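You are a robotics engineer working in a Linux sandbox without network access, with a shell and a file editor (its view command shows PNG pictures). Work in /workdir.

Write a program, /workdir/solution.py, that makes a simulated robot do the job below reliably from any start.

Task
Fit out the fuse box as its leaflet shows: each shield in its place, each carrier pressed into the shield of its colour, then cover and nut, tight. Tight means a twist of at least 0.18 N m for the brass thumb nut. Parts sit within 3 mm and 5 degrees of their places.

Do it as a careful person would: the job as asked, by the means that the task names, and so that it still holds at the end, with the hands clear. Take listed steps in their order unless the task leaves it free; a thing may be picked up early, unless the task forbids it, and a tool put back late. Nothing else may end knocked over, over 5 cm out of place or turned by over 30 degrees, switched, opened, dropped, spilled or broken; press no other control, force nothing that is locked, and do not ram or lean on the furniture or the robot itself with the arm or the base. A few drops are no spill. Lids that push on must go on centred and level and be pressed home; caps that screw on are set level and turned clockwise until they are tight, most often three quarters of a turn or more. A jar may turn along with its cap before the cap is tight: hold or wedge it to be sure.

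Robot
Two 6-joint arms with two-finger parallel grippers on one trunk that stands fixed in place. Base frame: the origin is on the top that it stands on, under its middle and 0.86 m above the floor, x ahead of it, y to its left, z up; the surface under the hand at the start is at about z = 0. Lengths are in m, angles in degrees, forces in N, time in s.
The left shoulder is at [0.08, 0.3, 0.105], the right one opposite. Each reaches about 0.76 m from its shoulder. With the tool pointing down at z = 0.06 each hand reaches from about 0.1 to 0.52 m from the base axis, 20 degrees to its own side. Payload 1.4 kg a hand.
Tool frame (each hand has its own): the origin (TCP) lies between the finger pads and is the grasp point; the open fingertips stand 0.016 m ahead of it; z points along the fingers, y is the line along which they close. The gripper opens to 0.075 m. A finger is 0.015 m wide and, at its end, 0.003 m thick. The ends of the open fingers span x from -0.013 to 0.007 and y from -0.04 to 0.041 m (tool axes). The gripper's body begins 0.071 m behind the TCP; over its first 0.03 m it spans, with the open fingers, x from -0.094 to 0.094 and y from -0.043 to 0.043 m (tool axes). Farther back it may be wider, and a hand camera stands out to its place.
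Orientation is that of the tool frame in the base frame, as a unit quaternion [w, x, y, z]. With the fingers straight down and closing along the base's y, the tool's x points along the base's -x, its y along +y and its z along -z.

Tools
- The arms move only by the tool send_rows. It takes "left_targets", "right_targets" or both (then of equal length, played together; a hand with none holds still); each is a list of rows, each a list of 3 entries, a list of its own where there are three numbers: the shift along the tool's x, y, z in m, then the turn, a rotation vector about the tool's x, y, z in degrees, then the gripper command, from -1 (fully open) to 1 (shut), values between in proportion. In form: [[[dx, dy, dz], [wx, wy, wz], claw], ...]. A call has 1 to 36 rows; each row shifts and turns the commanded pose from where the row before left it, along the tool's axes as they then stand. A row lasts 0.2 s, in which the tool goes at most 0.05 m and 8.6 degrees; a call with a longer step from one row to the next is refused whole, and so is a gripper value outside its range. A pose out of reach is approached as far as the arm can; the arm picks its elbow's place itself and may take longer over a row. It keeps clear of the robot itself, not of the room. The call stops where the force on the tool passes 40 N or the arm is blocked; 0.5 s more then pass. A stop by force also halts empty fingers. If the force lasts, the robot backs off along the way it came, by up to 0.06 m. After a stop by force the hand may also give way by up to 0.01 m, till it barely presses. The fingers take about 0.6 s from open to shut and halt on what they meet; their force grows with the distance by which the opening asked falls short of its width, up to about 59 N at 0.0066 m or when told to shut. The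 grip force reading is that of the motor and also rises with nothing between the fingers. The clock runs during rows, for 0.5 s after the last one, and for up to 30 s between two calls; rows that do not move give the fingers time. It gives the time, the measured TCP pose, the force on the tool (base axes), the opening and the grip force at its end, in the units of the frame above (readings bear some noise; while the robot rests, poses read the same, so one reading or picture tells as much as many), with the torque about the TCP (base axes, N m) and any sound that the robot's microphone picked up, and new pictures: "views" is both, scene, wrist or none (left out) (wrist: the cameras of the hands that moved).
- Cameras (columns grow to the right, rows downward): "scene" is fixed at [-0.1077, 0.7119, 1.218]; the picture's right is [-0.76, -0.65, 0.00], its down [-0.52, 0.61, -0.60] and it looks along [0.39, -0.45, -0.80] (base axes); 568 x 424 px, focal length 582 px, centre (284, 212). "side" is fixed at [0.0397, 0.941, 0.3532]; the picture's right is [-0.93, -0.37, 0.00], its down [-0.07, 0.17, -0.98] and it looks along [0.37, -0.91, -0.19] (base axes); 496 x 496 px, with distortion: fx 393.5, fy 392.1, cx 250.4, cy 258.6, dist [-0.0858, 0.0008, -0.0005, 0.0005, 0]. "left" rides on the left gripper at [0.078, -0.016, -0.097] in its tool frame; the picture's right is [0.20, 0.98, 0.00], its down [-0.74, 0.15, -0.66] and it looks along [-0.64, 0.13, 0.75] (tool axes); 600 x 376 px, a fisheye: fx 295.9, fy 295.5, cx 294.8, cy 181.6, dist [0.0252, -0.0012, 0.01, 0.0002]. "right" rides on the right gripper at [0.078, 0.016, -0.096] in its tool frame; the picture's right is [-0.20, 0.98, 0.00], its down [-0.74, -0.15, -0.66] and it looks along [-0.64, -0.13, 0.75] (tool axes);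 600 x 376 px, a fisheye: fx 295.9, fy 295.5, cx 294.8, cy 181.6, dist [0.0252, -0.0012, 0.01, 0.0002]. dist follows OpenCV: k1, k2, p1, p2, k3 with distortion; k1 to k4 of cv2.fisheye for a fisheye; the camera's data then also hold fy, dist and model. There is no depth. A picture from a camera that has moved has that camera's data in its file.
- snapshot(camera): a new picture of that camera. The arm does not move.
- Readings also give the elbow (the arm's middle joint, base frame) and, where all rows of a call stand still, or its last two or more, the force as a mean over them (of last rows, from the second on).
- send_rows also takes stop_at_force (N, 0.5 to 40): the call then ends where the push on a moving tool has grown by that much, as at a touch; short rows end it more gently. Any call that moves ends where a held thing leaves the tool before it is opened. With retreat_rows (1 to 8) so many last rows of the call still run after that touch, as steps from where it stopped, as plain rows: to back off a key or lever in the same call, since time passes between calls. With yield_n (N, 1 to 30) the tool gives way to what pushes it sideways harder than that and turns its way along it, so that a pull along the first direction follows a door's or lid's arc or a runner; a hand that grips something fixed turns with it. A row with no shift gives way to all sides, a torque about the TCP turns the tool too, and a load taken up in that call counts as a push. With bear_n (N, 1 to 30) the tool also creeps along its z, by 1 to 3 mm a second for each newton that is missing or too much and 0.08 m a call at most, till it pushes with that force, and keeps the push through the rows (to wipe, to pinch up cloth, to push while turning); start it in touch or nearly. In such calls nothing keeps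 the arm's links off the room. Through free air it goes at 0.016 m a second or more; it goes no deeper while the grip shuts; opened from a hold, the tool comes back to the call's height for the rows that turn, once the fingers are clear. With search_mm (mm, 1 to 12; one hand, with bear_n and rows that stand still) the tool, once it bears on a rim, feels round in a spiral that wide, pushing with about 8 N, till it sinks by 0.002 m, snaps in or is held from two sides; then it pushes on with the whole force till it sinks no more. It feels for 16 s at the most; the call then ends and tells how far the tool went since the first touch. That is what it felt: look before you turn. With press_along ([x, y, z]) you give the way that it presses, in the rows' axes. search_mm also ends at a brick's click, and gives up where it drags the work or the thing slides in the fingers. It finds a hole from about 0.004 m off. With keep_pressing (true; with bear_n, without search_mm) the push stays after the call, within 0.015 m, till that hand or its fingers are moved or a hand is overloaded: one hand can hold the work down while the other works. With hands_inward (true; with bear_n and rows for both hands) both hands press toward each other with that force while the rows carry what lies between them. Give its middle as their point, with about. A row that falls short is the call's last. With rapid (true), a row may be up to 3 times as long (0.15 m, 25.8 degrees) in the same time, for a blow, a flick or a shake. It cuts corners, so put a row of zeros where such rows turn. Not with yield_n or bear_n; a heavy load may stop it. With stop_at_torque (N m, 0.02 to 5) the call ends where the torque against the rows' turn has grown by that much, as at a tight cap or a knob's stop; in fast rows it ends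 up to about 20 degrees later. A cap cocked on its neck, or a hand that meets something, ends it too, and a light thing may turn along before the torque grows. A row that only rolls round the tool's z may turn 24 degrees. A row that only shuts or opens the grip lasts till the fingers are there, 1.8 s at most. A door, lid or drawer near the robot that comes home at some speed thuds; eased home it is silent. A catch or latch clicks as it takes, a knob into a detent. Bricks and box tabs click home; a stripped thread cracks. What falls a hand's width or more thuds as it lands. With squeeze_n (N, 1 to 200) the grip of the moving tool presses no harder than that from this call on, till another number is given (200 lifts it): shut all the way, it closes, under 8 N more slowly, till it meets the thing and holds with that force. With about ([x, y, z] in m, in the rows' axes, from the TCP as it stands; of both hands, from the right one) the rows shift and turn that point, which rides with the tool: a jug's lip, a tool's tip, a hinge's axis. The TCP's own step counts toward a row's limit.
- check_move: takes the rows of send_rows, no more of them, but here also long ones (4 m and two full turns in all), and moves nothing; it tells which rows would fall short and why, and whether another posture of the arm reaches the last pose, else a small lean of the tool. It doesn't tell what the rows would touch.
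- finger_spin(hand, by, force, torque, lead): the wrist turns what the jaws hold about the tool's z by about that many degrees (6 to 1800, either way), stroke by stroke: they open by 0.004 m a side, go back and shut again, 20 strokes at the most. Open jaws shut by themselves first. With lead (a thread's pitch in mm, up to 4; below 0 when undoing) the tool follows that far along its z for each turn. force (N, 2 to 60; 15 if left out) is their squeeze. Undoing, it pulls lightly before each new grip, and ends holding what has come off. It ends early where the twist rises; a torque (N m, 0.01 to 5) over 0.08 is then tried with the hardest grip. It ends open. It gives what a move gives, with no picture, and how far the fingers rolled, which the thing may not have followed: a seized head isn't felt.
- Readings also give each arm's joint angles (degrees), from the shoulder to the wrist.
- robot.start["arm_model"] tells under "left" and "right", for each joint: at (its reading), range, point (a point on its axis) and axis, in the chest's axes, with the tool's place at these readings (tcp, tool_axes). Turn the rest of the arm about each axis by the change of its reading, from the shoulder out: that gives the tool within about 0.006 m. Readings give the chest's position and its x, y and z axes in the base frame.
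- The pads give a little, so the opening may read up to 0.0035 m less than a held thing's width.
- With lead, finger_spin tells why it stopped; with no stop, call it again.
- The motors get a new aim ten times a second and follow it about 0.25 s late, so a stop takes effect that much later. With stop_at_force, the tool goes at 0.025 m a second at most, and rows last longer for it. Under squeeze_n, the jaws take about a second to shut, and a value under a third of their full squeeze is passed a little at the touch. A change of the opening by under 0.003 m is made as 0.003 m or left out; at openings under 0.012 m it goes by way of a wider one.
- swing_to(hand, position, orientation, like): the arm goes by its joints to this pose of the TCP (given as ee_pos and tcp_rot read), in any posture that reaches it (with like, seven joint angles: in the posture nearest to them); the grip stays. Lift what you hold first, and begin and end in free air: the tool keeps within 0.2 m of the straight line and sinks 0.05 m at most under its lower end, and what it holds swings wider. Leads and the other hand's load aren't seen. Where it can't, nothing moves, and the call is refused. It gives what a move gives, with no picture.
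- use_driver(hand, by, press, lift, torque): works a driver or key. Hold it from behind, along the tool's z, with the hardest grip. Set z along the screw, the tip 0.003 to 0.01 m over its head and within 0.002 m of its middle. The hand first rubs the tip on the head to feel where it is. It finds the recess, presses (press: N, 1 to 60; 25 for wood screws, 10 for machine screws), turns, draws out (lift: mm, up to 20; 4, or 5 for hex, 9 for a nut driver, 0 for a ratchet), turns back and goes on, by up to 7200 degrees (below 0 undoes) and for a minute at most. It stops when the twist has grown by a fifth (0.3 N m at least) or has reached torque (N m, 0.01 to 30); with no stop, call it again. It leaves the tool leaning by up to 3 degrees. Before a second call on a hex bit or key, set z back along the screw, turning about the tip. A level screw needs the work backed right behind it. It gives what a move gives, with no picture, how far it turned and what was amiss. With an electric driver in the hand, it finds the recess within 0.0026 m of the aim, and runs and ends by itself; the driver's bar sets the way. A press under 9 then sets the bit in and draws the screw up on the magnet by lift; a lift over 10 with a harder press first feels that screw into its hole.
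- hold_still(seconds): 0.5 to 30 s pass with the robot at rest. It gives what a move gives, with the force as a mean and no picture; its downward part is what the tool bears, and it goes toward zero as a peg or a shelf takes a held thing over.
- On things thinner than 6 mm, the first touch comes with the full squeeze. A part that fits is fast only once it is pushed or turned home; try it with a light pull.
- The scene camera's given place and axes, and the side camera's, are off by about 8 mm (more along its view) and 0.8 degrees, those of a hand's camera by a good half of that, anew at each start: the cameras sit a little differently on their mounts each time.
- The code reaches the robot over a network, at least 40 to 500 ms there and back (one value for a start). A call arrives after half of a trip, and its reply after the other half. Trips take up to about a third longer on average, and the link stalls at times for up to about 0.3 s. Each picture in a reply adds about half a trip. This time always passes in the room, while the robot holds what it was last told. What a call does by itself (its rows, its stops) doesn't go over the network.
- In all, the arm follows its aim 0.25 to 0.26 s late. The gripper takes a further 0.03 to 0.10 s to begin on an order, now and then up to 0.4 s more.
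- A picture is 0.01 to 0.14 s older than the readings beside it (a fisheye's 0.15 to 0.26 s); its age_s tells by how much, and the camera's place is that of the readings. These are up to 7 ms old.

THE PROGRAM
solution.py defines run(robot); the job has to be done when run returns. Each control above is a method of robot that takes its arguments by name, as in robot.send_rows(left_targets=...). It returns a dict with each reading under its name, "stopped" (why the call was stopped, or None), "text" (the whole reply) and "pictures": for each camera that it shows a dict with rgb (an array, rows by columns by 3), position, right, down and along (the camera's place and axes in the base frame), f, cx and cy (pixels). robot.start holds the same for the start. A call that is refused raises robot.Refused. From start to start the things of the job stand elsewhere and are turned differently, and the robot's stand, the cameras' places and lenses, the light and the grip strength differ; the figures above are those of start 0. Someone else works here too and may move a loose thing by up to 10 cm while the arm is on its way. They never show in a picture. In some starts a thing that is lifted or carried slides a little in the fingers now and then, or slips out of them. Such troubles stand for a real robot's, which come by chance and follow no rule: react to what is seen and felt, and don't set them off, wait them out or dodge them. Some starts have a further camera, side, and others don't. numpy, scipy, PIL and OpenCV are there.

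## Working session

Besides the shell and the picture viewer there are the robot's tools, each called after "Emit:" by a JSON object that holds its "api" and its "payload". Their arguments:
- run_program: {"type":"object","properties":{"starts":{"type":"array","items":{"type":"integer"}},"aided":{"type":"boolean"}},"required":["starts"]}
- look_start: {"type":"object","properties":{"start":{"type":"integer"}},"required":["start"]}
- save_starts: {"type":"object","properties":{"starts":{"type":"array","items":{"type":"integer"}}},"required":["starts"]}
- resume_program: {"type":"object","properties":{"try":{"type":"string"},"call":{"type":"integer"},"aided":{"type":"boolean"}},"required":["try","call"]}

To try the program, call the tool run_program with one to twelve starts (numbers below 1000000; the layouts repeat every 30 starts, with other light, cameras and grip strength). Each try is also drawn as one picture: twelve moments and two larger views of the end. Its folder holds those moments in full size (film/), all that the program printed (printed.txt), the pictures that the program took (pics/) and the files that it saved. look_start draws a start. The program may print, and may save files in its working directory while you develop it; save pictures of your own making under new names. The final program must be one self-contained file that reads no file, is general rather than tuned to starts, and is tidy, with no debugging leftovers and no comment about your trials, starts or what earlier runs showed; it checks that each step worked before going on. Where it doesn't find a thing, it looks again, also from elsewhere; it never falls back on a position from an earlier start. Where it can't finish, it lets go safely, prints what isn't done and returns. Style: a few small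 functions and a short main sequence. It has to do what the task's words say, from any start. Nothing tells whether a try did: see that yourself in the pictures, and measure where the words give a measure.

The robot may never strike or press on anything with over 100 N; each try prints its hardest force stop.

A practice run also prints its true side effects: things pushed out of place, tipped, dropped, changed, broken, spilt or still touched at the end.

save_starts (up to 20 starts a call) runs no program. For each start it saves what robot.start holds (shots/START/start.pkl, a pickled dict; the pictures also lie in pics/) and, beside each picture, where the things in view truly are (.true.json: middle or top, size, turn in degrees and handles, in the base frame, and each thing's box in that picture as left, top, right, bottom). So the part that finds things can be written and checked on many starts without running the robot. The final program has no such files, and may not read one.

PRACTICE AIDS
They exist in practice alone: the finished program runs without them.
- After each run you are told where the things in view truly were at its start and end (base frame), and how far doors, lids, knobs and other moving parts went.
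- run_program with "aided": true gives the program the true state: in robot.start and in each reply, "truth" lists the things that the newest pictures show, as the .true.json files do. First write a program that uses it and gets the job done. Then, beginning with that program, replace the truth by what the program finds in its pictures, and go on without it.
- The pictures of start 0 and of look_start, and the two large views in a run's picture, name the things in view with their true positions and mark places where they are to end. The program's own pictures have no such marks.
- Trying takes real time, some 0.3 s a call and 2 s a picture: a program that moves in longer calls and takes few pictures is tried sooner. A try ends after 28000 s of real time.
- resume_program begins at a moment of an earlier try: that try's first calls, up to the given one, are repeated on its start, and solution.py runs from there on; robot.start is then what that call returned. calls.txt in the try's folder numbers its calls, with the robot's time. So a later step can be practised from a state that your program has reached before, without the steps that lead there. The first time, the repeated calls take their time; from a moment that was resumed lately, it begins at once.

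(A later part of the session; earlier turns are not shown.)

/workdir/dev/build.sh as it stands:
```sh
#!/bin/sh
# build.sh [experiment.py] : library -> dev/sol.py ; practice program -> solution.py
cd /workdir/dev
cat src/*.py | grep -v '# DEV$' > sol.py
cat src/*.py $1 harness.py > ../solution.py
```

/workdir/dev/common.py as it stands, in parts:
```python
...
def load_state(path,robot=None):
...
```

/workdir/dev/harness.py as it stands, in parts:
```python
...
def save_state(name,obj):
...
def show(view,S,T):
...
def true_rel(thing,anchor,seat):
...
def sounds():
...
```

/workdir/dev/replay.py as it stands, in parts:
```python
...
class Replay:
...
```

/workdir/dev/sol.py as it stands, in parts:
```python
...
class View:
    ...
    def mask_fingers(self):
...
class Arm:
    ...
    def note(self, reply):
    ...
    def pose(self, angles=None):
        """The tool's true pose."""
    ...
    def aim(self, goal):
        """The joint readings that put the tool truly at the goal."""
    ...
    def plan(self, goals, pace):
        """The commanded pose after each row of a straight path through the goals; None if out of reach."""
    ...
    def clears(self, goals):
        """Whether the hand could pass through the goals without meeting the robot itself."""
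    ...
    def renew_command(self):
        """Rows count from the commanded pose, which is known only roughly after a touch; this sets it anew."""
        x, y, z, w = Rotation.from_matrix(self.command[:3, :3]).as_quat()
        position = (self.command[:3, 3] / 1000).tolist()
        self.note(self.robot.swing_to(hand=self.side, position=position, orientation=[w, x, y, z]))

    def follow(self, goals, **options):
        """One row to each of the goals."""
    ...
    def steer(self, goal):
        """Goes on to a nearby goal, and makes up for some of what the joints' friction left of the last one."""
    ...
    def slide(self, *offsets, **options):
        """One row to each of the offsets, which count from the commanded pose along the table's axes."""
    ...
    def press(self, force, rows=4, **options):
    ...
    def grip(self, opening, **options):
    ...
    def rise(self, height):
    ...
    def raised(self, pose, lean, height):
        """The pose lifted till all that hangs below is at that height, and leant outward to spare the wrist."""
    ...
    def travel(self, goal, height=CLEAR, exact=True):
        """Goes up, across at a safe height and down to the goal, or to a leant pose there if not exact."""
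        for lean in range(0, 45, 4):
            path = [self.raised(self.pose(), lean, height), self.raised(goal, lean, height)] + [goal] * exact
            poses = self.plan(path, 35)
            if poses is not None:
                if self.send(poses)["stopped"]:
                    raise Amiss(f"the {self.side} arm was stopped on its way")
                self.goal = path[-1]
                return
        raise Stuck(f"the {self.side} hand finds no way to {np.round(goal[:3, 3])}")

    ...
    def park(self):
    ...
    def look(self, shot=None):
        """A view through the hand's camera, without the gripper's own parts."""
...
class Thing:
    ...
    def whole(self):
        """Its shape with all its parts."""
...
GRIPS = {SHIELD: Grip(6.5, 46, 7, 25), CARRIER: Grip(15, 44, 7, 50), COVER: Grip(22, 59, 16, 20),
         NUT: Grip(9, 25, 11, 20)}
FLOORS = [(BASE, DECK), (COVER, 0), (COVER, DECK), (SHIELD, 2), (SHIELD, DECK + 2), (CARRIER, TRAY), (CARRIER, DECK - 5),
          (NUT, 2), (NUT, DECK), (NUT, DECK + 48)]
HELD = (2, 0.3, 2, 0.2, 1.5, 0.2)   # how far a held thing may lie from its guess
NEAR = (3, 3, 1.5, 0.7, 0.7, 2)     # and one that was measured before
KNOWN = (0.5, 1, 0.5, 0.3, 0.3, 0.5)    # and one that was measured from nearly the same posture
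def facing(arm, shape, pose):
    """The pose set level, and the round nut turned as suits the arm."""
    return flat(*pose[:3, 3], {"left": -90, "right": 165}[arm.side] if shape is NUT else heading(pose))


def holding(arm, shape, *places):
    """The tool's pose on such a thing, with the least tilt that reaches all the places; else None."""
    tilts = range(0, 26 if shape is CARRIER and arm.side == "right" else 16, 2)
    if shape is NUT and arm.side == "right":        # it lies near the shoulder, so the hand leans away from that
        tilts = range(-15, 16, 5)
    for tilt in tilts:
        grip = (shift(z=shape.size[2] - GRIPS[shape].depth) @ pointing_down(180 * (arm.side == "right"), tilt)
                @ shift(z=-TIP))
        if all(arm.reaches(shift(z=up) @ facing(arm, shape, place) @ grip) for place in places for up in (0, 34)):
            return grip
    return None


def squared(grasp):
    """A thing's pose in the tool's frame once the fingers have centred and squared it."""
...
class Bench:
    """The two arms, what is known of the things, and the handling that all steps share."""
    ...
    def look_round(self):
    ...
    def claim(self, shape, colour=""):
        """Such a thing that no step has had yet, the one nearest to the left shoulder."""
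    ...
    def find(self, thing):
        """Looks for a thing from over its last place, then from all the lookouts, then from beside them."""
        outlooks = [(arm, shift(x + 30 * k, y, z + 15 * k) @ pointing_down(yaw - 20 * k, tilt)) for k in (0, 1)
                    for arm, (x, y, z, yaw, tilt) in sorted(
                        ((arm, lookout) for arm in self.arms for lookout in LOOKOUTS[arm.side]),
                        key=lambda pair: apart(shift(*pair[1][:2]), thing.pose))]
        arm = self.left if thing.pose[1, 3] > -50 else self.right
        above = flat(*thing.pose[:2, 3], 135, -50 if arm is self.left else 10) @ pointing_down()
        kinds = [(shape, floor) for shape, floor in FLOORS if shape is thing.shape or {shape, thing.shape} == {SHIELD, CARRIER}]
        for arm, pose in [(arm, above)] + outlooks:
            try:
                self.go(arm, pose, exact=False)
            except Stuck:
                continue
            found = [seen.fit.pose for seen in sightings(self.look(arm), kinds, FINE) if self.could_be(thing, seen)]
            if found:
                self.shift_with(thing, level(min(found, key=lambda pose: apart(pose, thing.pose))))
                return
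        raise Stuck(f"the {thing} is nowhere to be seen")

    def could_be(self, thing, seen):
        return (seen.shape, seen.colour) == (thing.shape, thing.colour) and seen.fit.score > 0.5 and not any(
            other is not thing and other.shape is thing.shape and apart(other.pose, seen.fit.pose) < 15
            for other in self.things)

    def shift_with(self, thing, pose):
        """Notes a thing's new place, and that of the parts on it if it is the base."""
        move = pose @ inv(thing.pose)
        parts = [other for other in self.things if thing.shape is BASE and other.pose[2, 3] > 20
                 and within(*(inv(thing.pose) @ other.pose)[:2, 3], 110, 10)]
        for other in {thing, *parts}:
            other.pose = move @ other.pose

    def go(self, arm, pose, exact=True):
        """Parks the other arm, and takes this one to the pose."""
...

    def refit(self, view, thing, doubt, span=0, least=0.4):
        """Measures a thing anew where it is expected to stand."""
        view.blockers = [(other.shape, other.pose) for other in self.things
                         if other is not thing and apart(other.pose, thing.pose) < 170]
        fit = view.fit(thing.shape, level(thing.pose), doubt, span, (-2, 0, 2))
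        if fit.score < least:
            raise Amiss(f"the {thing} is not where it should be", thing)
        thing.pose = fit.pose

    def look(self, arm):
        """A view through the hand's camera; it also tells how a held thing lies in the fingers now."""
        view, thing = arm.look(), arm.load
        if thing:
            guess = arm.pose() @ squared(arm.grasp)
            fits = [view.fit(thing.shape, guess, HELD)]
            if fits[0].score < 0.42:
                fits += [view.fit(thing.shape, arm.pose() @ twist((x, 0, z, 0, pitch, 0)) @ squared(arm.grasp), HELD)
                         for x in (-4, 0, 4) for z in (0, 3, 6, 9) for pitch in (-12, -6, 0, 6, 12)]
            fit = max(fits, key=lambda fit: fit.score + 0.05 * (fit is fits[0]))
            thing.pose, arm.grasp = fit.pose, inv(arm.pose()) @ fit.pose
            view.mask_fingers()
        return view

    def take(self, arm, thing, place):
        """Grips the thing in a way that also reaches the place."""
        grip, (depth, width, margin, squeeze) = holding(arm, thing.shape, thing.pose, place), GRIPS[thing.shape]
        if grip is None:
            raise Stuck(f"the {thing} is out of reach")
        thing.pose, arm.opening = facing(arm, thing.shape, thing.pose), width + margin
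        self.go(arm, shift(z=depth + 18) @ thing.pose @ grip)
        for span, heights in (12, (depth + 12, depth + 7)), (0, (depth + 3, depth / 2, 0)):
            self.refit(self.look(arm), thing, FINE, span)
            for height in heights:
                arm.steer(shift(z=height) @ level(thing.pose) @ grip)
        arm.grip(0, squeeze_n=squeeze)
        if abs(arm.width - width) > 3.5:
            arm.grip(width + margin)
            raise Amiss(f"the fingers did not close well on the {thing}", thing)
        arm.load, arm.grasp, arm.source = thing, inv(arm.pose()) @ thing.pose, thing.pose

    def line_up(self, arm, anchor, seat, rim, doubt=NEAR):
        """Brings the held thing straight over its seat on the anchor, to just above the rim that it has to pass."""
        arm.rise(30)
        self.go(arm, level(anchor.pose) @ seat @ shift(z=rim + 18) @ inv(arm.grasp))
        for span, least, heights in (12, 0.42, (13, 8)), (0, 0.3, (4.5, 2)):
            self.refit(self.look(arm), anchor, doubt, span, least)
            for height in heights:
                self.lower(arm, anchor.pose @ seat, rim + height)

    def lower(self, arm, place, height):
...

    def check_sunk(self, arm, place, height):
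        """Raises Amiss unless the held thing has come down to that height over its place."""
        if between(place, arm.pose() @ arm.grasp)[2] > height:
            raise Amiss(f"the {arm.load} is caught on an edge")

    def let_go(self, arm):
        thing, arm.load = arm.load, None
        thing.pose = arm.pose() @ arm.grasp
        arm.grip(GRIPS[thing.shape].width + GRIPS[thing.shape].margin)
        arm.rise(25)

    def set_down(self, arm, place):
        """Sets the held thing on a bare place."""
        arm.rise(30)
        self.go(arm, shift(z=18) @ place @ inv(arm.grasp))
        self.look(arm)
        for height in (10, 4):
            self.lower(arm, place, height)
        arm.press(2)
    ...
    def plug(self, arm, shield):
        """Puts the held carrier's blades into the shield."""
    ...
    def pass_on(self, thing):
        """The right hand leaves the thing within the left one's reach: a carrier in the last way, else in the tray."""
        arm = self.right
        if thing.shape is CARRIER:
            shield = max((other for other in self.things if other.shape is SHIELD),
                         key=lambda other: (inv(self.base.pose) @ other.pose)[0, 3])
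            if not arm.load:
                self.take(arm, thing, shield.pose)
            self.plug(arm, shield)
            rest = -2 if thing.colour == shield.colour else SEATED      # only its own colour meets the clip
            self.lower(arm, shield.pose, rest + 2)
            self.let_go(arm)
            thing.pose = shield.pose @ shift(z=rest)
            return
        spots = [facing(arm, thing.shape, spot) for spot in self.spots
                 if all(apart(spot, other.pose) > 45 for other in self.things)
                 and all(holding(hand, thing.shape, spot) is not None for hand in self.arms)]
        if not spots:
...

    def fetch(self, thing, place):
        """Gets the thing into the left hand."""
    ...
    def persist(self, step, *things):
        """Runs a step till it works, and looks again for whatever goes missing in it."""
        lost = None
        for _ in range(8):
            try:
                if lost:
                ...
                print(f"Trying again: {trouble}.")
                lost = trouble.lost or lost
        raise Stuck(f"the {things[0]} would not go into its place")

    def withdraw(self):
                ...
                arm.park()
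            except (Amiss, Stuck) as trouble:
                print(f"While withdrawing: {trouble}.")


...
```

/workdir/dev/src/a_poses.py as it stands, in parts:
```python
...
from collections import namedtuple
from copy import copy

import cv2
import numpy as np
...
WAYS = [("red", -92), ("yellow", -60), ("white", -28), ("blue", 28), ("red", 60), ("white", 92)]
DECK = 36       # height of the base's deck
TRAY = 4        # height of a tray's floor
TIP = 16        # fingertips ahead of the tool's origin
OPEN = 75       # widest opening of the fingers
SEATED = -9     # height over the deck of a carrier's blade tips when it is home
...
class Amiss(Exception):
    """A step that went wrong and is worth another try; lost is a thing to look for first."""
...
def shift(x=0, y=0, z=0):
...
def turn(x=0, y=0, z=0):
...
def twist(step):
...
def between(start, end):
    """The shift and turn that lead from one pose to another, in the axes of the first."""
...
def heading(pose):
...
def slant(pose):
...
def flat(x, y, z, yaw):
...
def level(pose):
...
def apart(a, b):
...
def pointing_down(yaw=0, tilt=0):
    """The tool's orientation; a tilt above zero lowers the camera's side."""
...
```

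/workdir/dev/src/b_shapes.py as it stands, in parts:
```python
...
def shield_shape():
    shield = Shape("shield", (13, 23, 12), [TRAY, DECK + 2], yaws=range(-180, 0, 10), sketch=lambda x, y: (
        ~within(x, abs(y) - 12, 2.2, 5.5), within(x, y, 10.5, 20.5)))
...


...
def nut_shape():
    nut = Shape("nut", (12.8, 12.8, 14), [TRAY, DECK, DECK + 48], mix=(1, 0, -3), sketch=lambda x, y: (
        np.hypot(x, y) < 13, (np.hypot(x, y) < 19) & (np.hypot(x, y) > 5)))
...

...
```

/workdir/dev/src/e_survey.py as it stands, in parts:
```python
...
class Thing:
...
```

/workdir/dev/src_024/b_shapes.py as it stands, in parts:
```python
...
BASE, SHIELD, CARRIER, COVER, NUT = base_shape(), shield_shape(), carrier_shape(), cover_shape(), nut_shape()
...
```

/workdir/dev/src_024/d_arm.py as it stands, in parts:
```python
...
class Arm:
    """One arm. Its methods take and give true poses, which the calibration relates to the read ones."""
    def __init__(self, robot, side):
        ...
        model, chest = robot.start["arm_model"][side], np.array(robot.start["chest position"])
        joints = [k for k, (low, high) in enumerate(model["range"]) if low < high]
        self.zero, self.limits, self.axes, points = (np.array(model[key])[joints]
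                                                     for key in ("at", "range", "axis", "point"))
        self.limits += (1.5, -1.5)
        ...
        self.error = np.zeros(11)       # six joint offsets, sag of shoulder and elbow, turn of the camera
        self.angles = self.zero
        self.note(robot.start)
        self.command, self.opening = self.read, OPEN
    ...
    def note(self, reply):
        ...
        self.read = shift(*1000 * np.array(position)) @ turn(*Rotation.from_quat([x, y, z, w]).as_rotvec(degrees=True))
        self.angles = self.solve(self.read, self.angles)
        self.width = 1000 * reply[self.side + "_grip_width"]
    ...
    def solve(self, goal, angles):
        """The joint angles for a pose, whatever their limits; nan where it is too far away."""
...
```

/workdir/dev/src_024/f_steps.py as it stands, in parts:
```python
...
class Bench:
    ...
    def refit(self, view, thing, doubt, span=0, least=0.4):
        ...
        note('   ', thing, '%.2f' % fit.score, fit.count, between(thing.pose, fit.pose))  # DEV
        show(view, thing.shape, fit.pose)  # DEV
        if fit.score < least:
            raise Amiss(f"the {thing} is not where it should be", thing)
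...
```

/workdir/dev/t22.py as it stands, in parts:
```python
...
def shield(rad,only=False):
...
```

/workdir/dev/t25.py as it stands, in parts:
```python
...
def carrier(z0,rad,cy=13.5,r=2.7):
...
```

```bash
cd /workdir/dev; python3 - <<'E'
def sub(f,a,b,n=1):
    s=open('src/'+f).read();assert s.count(a)>=1,(f,a);assert n==0 or s.count(a)==n,(f,a,s.count(a));open('src/'+f,'w').write(s.replace(a,b))
sub('b_shapes.py','[TRAY, DECK + 2]','[TRAY, 0, DECK + 2]')
sub('b_shapes.py','[TRAY, DECK, DECK + 48]','[TRAY, 0, DECK, DECK + 48]')
sub('a_poses.py','from copy import copy\n','from contextlib import suppress\nfrom copy import copy\n')
sub('d_arm.py','''        self.note(self.robot.swing_to(hand=self.side, position=position, orientation=[w, x, y, z]))
''','''        with suppress(self.robot.Refused):
            self.note(self.robot.swing_to(hand=self.side, position=position, orientation=[w, x, y, z]))
        self.goal = self.pose()
''')
sub('d_arm.py','''        for lean in range(0, 45, 4):
            path = [self.raised(self.pose(), lean, height), self.raised(goal, lean, height)] + [goal] * exact
            poses = self.plan(path, 35)
''','''        middle = shift(300, 0.5 * self.points[0, 1], height) @ pointing_down()
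        for detour, lean in product(([], [middle]), range(0, 45, 4)):
            path = [self.raised(pose, lean, height) for pose in (self.pose(), *detour, goal)] + [goal] * exact
            poses = self.plan(path, 35)
''')
sub('a_poses.py','from copy import copy\n','from copy import copy\nfrom itertools import product\n')
f='f_steps.py'
sub(f,'''FLOORS = [(BASE, DECK), (COVER, 0), (COVER, DECK), (SHIELD, 2), (SHIELD, DECK + 2), (CARRIER, TRAY), (CARRIER, DECK - 5),
          (NUT, 2), (NUT, DECK), (NUT, DECK + 48)]
''','''SLIDES = [twist((x, 0, z, 0, pitch, 0)) for x, z, pitch in product((-4, 0, 4), (0, 4, 8), (-12, -6, 0, 6, 12))]
''')
sub(f,'''    """The pose set level, and the round nut turned as suits the arm."""
    return flat(*pose[:3, 3], {"left": -90, "right": 165}[arm.side] if shape is NUT else heading(pose))
''','''    """The round nut's pose turned as suits the arm; any other thing's as it is."""
    return flat(*pose[:3, 3], {"left": -90, "right": 165}[arm.side]) if shape is NUT else pose
''')
sub(f,'shift(z=up) @ facing(arm, shape, place) @ grip)','shift(z=up) @ level(facing(arm, shape, place)) @ grip)')
sub(f,'''        outlooks = [(arm, shift''','''        if self.base and thing in self.base.parts:
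            thing = self.base
        outlooks = [(arm, shift''')
sub(f,'''        kinds = [(shape, floor) for shape, floor in FLOORS if shape is thing.shape or {shape, thing.shape} == {SHIELD, CARRIER}]
''','''        shapes = (SHIELD, CARRIER) if thing.shape in (SHIELD, CARRIER) else [thing.whole()]
        kinds = [(shape, floor) for shape in shapes for floor in shape.floors]
''')
sub(f,'''                self.shift_with(thing, level(min(found, key=lambda pose: apart(pose, thing.pose))))
                return
''','''                thing.pose = level(min(found, key=lambda pose: apart(pose, thing.pose)))
                for part, seat in thing.parts.items():
                    part.pose = thing.pose @ seat
                return
''')
sub(f,'(seen.shape, seen.colour) == (thing.shape, thing.colour) and seen.fit.score','(seen.shape.name, seen.colour) == (thing.shape.name, thing.colour) and seen.fit.score')
s=open('src/'+f).read();a=s.index('    def shift_with');b=s.index('    def go(');open('src/'+f,'w').write(s[:a]+s[b:])
sub(f,'''    def refit(self, view, thing, doubt, span=0, least=0.4):
        """Measures a thing anew where it is expected to stand."""
        view.blockers = [(other.shape, other.pose) for other in self.things
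                         if other is not thing and apart(other.pose, thing.pose) < 170]
        fit = view.fit(thing.shape, level(thing.pose), doubt, span, (-2, 0, 2))
''','''    def around(self, thing):
        return [(other.shape, other.pose) for other in self.things
                if other is not thing and other not in thing.parts and apart(other.pose, thing.pose) < 170]

    def refit(self, view, thing, doubt, span=0, least=0.4):
        """Measures a thing anew where it is expected to stand."""
        view.blockers = self.around(thing)
        guess = level(thing.pose) if slant(thing.pose) < 4 else thing.pose
        fit = view.fit(thing.whole(), guess, doubt, span, (-2, 0, 2))
''')
sub(f,"show(view, thing.shape, fit.pose)  # DEV\n        if fit.score < least","show(view, thing.whole(), fit.pose)  # DEV\n        if fit.score < least")
sub(f,'''            guess = arm.pose() @ squared(arm.grasp)
            fits = [view.fit(thing.shape, guess, HELD)]
            if fits[0].score < 0.42:
                fits += [view.fit(thing.shape, arm.pose() @ twist((x, 0, z, 0, pitch, 0)) @ squared(arm.grasp), HELD)
                         for x in (-4, 0, 4) for z in (0, 3, 6, 9) for pitch in (-12, -6, 0, 6, 12)]
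            fit = max(fits, key=lambda fit: fit.score + 0.05 * (fit is fits[0]))
            note('    held', thing, '%.2f' % fit.score, len(fits), between(guess, fit.pose))  # DEV
            show(view, thing.shape, fit.pose)  # DEV
            thing.pose, arm.grasp = fit.pose, inv(arm.pose()) @ fit.pose
            view.mask_fingers()
''','''            thing.pose = arm.pose() @ arm.grasp
            view.blockers = self.around(thing)
            fits = [view.fit(thing.shape, thing.pose, HELD, 8)]
            fits += [view.fit(thing.shape, arm.pose() @ slide @ arm.grasp, HELD) for slide in SLIDES]
            fit = max(fits, key=lambda fit: fit.score + 0.05 * (fit is fits[0]))
            note('    held', thing, '%.2f' % fit.score, 'SLID' * (fit is not fits[0]), between(thing.pose, fit.pose))  # DEV
            show(view, thing.shape, fit.pose)  # DEV
            thing.pose, arm.grasp = fit.pose, inv(arm.pose()) @ fit.pose
            view.blockers = [(thing.shape, thing.pose)]
            view.mask_fingers()
''')
sub(f,'''            thing.pose = arm.pose() @ arm.grasp
            view.blockers = self.around(thing)
            fits = [view.fit(thing.shape, thing.pose, HELD, 8)]
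            fits += [view.fit(thing.shape, arm.pose() @ slide @ arm.grasp, HELD) for slide in SLIDES]
''','''            thing.pose = arm.pose() @ squared(arm.grasp)
            view.blockers = self.around(thing)
            fits = [view.fit(thing.shape, thing.pose, HELD, 8)]
            fits += [view.fit(thing.shape, arm.pose() @ slide @ squared(arm.grasp), HELD) for slide in SLIDES]
''')
sub(f,'self.go(arm, shift(z=depth + 18) @ thing.pose @ grip)','self.go(arm, shift(z=depth + 18) @ level(thing.pose) @ grip)')
sub(f,'(0, (depth + 3, depth / 2, 0))','(5, (depth + 3, depth / 2, 0))')
sub(f,'arm.load, arm.grasp, arm.source = thing, inv(arm.pose()) @ thing.pose, thing.pose','arm.load, arm.grasp, arm.source = thing, inv(arm.pose()) @ thing.pose, level(thing.pose)')
sub(f,'(0, 0.3, (4.5, 2))','(5, 0.3, (4.5, 2))')
sub(f,'''            shield = max((other for other in self.things if other.shape is SHIELD),
                         key=lambda other: (inv(self.base.pose) @ other.pose)[0, 3])
''','''            shield, seat = max(self.base.parts.items(), key=lambda pair: pair[1][0, 3])
''')
sub(f,'''            thing.pose = shield.pose @ shift(z=rest)
''','''            shield.pose = self.base.pose @ seat     # back to the left hand's measure of it
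            thing.pose = shield.pose @ shift(z=rest)
''')
sub(f,'''        lost = None
        for _ in range(8):
            try:''','''        lost, troubles = None, []
        while len(troubles) < 8 and max(map(troubles.count, troubles), default=0) < 4:
            try:''')
sub(f,'''                lost = trouble.lost or lost
''','''                lost = trouble.lost or lost
                troubles.append(str(trouble))
''')
sub(f,'except (Amiss, Stuck) as trouble:\n                print(f"While','except (Amiss, Stuck, arm.robot.Refused) as trouble:\n                print(f"While')
E
cat > src/g_job.py <<'E'
# ---------------------------------------------------------------- the steps of the leaflet

def is_at(thing, place, height):
    return apart(thing.pose, place) < 4.5 and between(place, thing.pose)[2] < height


def check_seated(bench, thing, seat, most):
    """Looks whether a thing that was just let go sits level in its seat on the base."""
    view = bench.look(bench.left)
    bench.refit(view, thing, (3, 3, 3, 3, 3, 3), 8, 0.3)
    bench.refit(view, bench.base, KNOWN, 0, 0.25)
    offset = inv(bench.base.pose @ seat) @ thing.pose
    note('PLACED', thing, between(np.eye(4), offset), true_rel(thing, bench.base, seat))  # DEV
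    if slant(offset) > 3.5 or not is_at(thing, bench.base.pose @ seat, most):
        raise Amiss(f"the {thing} does not sit in its place")
    bench.base.parts[thing] = seat


def fit_shield(bench, shield, x):
    arm, base = bench.left, bench.base
    bench.fetch(shield, base.pose @ shift(x=x))
    bench.line_up(arm, base, shift(x=x + 0.8), 4)
    for attempt, aside in enumerate((0.8, 2.8, -1.2, 0.8)):         # if it rests on a rib, it is tried to either side
        place = base.pose @ shift(x=x + aside)
        if attempt:
            arm.rise(9)
            bench.lower(arm, place, 6)
        bench.lower(arm, place, 0)
        arm.press(3)
        if bench.height(arm, place) < 0.7:
            break
    bench.check_sunk(arm, place, 2.8)
    bench.let_go(arm)
    check_seated(bench, shield, shift(x=x), 3)


def fit_carrier(bench, carrier, shield):
    arm = bench.left
    bench.fetch(carrier, shield.pose)
    if not is_at(carrier, shield.pose, 4):          # one that is in its clip would lift the base if pulled
        bench.plug(arm, shield)
    push = [(0, 0, -down) for down in np.arange(2, 36, 1.5)]
    snapped = any("snap" in str(arm.slide(*push, stop_at_force=force).get("heard")) for force in (27, 32))
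    note('   pushed', between(shield.pose, arm.pose() @ arm.grasp), arm.force, snapped)  # DEV
    bench.let_go(arm)
    carrier.pose = shield.pose @ shift(z=SEATED)
    if not snapped:
        bench.refit(bench.look(arm), carrier, (1, 1, 4, 1, 1, 1), 10, 0.3)
        if not is_at(carrier, shield.pose, SEATED + 3):
            raise Amiss(f"the {carrier} is not home")
    note('PLACED', carrier, between(shield.pose, carrier.pose))  # DEV
    bench.base.parts[carrier] = bench.base.parts[shield] @ shift(z=SEATED)


def fit_cover(bench, cover):
    arm, base, seat = bench.left, bench.base, np.eye(4)
    if not arm.load:                                # the cover will hide most of the base, so that is measured first
        arm.opening = OPEN
        bench.go(arm, level(base.pose) @ shift(z=82) @ pointing_down())
        bench.refit(bench.look(arm), base, NEAR, 12)
    bench.fetch(cover, base.pose)
    bench.line_up(arm, base, seat, 38, KNOWN)
    for height in (34, 28, 23, 19, 15, 12, 3):
        bench.lower(arm, base.pose, height)
        bench.check_sunk(arm, base.pose, height + 4)
    arm.press(4)
    bench.check_sunk(arm, base.pose, 2.5)
    bench.let_go(arm)
    check_seated(bench, cover, seat, 2.5)


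def nut_seat(bench):
    return level(bench.base.pose) @ shift(z=COVER.size[2])


def start_nut(bench, nut):
    """Sets the nut on the stud and turns it till a light pull shows that the thread has taken it."""
    arm = bench.left
    bench.fetch(nut, nut_seat(bench))
    bench.line_up(arm, bench.base, shift(z=COVER.size[2]), 7.5)
    seat = nut_seat(bench)
    bench.lower(arm, seat, 6)
    arm.press(3)
    arm.renew_command()
    note('   set', between(seat, arm.pose() @ arm.grasp), arm.force)  # DEV
    arm.follow([seat @ flat(0, 0, 5.5, -yaw) @ inv(arm.grasp) for yaw in range(5, 41, 5)])
    before = arm.pose()[2, 3]  # DEV
    arm.slide((0, 0, 4), (0, 0, 8))
    note('   pull', arm.pose()[2, 3] - before, arm.force)  # DEV
    if arm.force[2] > -4.5:
        raise Amiss("the thread has not taken the nut")
    arm.slide((0, 0, -4), (0, 0, -7))
    arm.load, nut.pose = None, seat @ shift(z=6.5)


def arc(bench, nut, last, step=15):
    """Poses that turn the left hand about the stud, with its fingers beside the nut, on to that yaw."""
    seat = nut_seat(bench)
    first = heading(inv(seat) @ bench.left.pose() @ pointing_down())
    tool = shift(z=max(0, between(seat, nut.pose)[2]) / 2 + 5) @ pointing_down() @ shift(z=-TIP)
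    return [seat @ turn(z=yaw) @ tool for yaw in np.linspace(first, last, int(abs(first - last) / step) + 2)]


def stroke(bench, nut, first, last, torque, firm=False):
    """Gives the nut one turn of the wrist, and tells whether it resisted with that torque."""
    arm, (_, width, margin, _) = bench.left, GRIPS[NUT]
    arm.follow(arc(bench, nut, first, 20), rapid=True)
    arm.steer(arm.goal)
    bench.refit(bench.look(arm), nut, (1, 1, 3, 0.5, 0.5, 1), 0, 0.25)
    arm.grip(0, squeeze_n=200 if firm else 30)
    if abs(arm.width - width) > 3.5:
        arm.grip(width + margin)
        raise Amiss("the fingers did not close well on the nut", nut)
    reply = arm.follow(arc(bench, nut, last, 3 if firm else 15), rapid=not firm, stop_at_torque=torque)
    note('   stroke', between(nut_seat(bench), nut.pose)[:3], torque, bool(reply["stopped"]), reply["left_moment"], reply.get("heard"), true_rel(nut, bench.base, shift(z=44.5)))  # DEV
    arm.grip(width + margin)
    if reply["stopped"]:
        arm.renew_command()
    return "torque" in (reply["stopped"] or "")


def fit_nut(bench, nut):
    """Runs the nut down with quick strokes, then tightens it with slow ones and the firmest grip."""
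    arm = bench.left
    if arm.load or not is_at(nut, nut_seat(bench), 10):
        start_nut(bench, nut)
    arm.grip(GRIPS[NUT].width + GRIPS[NUT].margin)
    if apart(arm.pose(), nut_seat(bench)) > 8:
        bench.go(arm, arc(bench, nut, 0)[-1])
    first = next((yaw for yaw in (135, 105, 75) if arm.clears(arc(bench, nut, yaw + 8))), 45)
    last = next((yaw for yaw in (-45, -30, -15) if arm.clears(arc(bench, nut, yaw - 8))), 0)
    note('   strokes', first, last)  # DEV
    for _ in range(3400 // (first - last)):
        if stroke(bench, nut, first, last, 0.1) or is_at(nut, nut_seat(bench), 0.5):
            break
    for torque in (0.35, 0.32, 0.28, 0.24, 0.22):       # N m; a weak grip may slip before the higher ones
        if stroke(bench, nut, first, last, torque, firm=True) and is_at(nut, nut_seat(bench), 2.5):
            arm.rise(30)
            return
    raise Amiss("the nut is not tight")


def run(robot):
    bench = Bench(robot)
    to_do = [f"{part} {way}" for part in ("shield", "carrier") for way in range(1, 7)] + ["cover", "nut"]
    try:
        bench.look_round()
        save_state('survey', bench)  # DEV
        shields = []
        for way, (colour, x) in enumerate(WAYS, 1):
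            shields.append(bench.claim(SHIELD, colour))
            bench.persist(fit_shield, shields[-1], x)
            to_do.remove(f"shield {way}")
        save_state('shields', bench)  # DEV
        for way in (3, 2, 1, 5, 4, 6):      # no carrier on the camera's side of the next one, where that can be helped
            bench.persist(fit_carrier, bench.claim(CARRIER, WAYS[way - 1][0]), shields[way - 1])
            to_do.remove(f"carrier {way}")
        save_state('carriers', bench)  # DEV
        for name, shape, step in ("cover", COVER, fit_cover), ("nut", NUT, fit_nut):
            bench.persist(step, bench.claim(shape))
            to_do.remove(name)
            save_state(name, bench)  # DEV
    except (Amiss, Stuck, robot.Refused) as trouble:
        print(f"Stopped: {trouble}.")
    bench.withdraw()
    print("Not done: " + ", ".join(to_do) + "." if to_do else "The fuse box is fitted out.")
E
python3 - <<'E'
def sub(f,a,b,n=1):
    s=open('/workdir/dev/src/'+f).read();assert s.count(a)>=1,(f,a);assert n==0 or s.count(a)==n,(f,a,s.count(a));open('/workdir/dev/src/'+f,'w').write(s.replace(a,b))
sub('f_steps.py','''    def check_sunk(self, arm, place, height):
        """Raises Amiss unless the held thing has come down to that height over its place."""
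        note('   down', between(place, arm.pose() @ arm.grasp), arm.force, sounds())  # DEV
        if between(place, arm.pose() @ arm.grasp)[2] > height:
''','''    def height(self, arm, place):
        note('   down', between(place, arm.pose() @ arm.grasp), arm.force, sounds())  # DEV
        return between(place, arm.pose() @ arm.grasp)[2]

    def check_sunk(self, arm, place, height):
        """Raises Amiss unless the held thing has come down to that height over its place."""
        if self.height(arm, place) > height:
''')
E
./build.sh; python3 -m pyflakes sol.py 2>/dev/null || python3 -c "import sol"
cat > t34.py <<'E'
from data import *
for run in ('024_start124','024_start125'):
    b=load_state(run+'/nut');a=b.left
    print(a.angles,a.limits.T,heading(a.pose()@pointing_down()))
    a.send=lambda poses:(print(len(poses),'rows'),{'stopped':None})[1]
    try: a.park()
    except Stuck as e: print(e)
    print(a.goal[:3,3],a.aim(a.goal),a.aim(a.parking))
E
python3 t34.py
```

```text
[22.5 13.6 87.9 80.1 87.3 61.9] [[-146.5  -86.5   20.   -86.5    3.5 -116.5]
 [ 171.5  116.5  173.5   86.5  176.5  116.5]] 39.21833768607381
14 rows
[249.6 222.8 329.1] [ 21.4 -28.2  83.3  80.3  87.8  -0.5] [ 21.4 -28.2  83.3  80.3  87.8  -0.5]
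[ 25.4  13.8  87.4  79.8  90.4 411.2] [[-146.5  -86.5   20.   -86.5    3.5 -116.5]
 [ 171.5  116.5  173.5   86.5  176.5  116.5]] 29.79476666150918
the left hand finds no way to [249. 223. 329.]
[320.8 131.5 102.8] [  40.2    6.7  102.7   72.    90.2 -104.7] [ 21.5 -27.   82.6  80.4  90.2  -4.8]
```

```bash
cd /workdir/dev; python3 - <<'E'
def sub(f,a,b,n=1):
    s=open('/workdir/dev/src/'+f).read();assert s.count(a)>=1,(f,a);assert n==0 or s.count(a)==n,(f,a,s.count(a));open('/workdir/dev/src/'+f,'w').write(s.replace(a,b))
sub('d_arm.py','''        joints = [k for k, (low, high) in enumerate(model["range"]) if low < high]
        self.zero, self.limits, self.axes, points = (np.array(model[key])[joints]
''','''        self.joints = [k for k, (low, high) in enumerate(model["range"]) if low < high]
        self.zero, self.limits, self.axes, points = (np.array(model[key])[self.joints]
''')
sub('d_arm.py','''        self.angles = self.zero
        self.note(robot.start)''','''        self.note(robot.start)''')
sub('d_arm.py','self.angles = self.solve(self.read, self.angles)','self.angles = self.solve(self.read, np.array(reply[self.side + "_joint angles"])[self.joints])')
E
./build.sh; cat > t35.py <<'E'
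from common import *
R=Replay('024_start125');a=Arm(R,'left');b=Arm(R,'right');w=0
for n,k,r in R.L:
    if 'left_ee_pos' in r:
        for x in (a,b):
            x.note(r);w=max(w,abs(x.angles-np.array(r[x.side+'_joint angles'])[x.joints]).max())
    else: print(n,list(r))
print(w)
R=Replay('024_start125');import sol
try: sol.run(R)
except End as e: print(e)
E
python3 t35.py
```

```text
check_move ['stopped', 'text', 'every row is in reach', 'truth', 'pictures']
check_move ['stopped', 'text', 'every row is in reach', 'truth', 'pictures']
0.5949592501405903
Stopped: call 166: send_rows ['right_targets'] in the log, send_rows ['left_targets'] now.
While withdrawing: call 167: send_rows ['right_targets', 'views'] in the log, send_rows ['left_targets'] now.
While withdrawing: call 170: send_rows ['right_targets', 'bear_n', 'press_along'] in the log, send_rows ['left_targets'] now.
Not done: shield 6, carrier 1, carrier 2, carrier 3, carrier 4, carrier 5, carrier 6, cover, nut.
```

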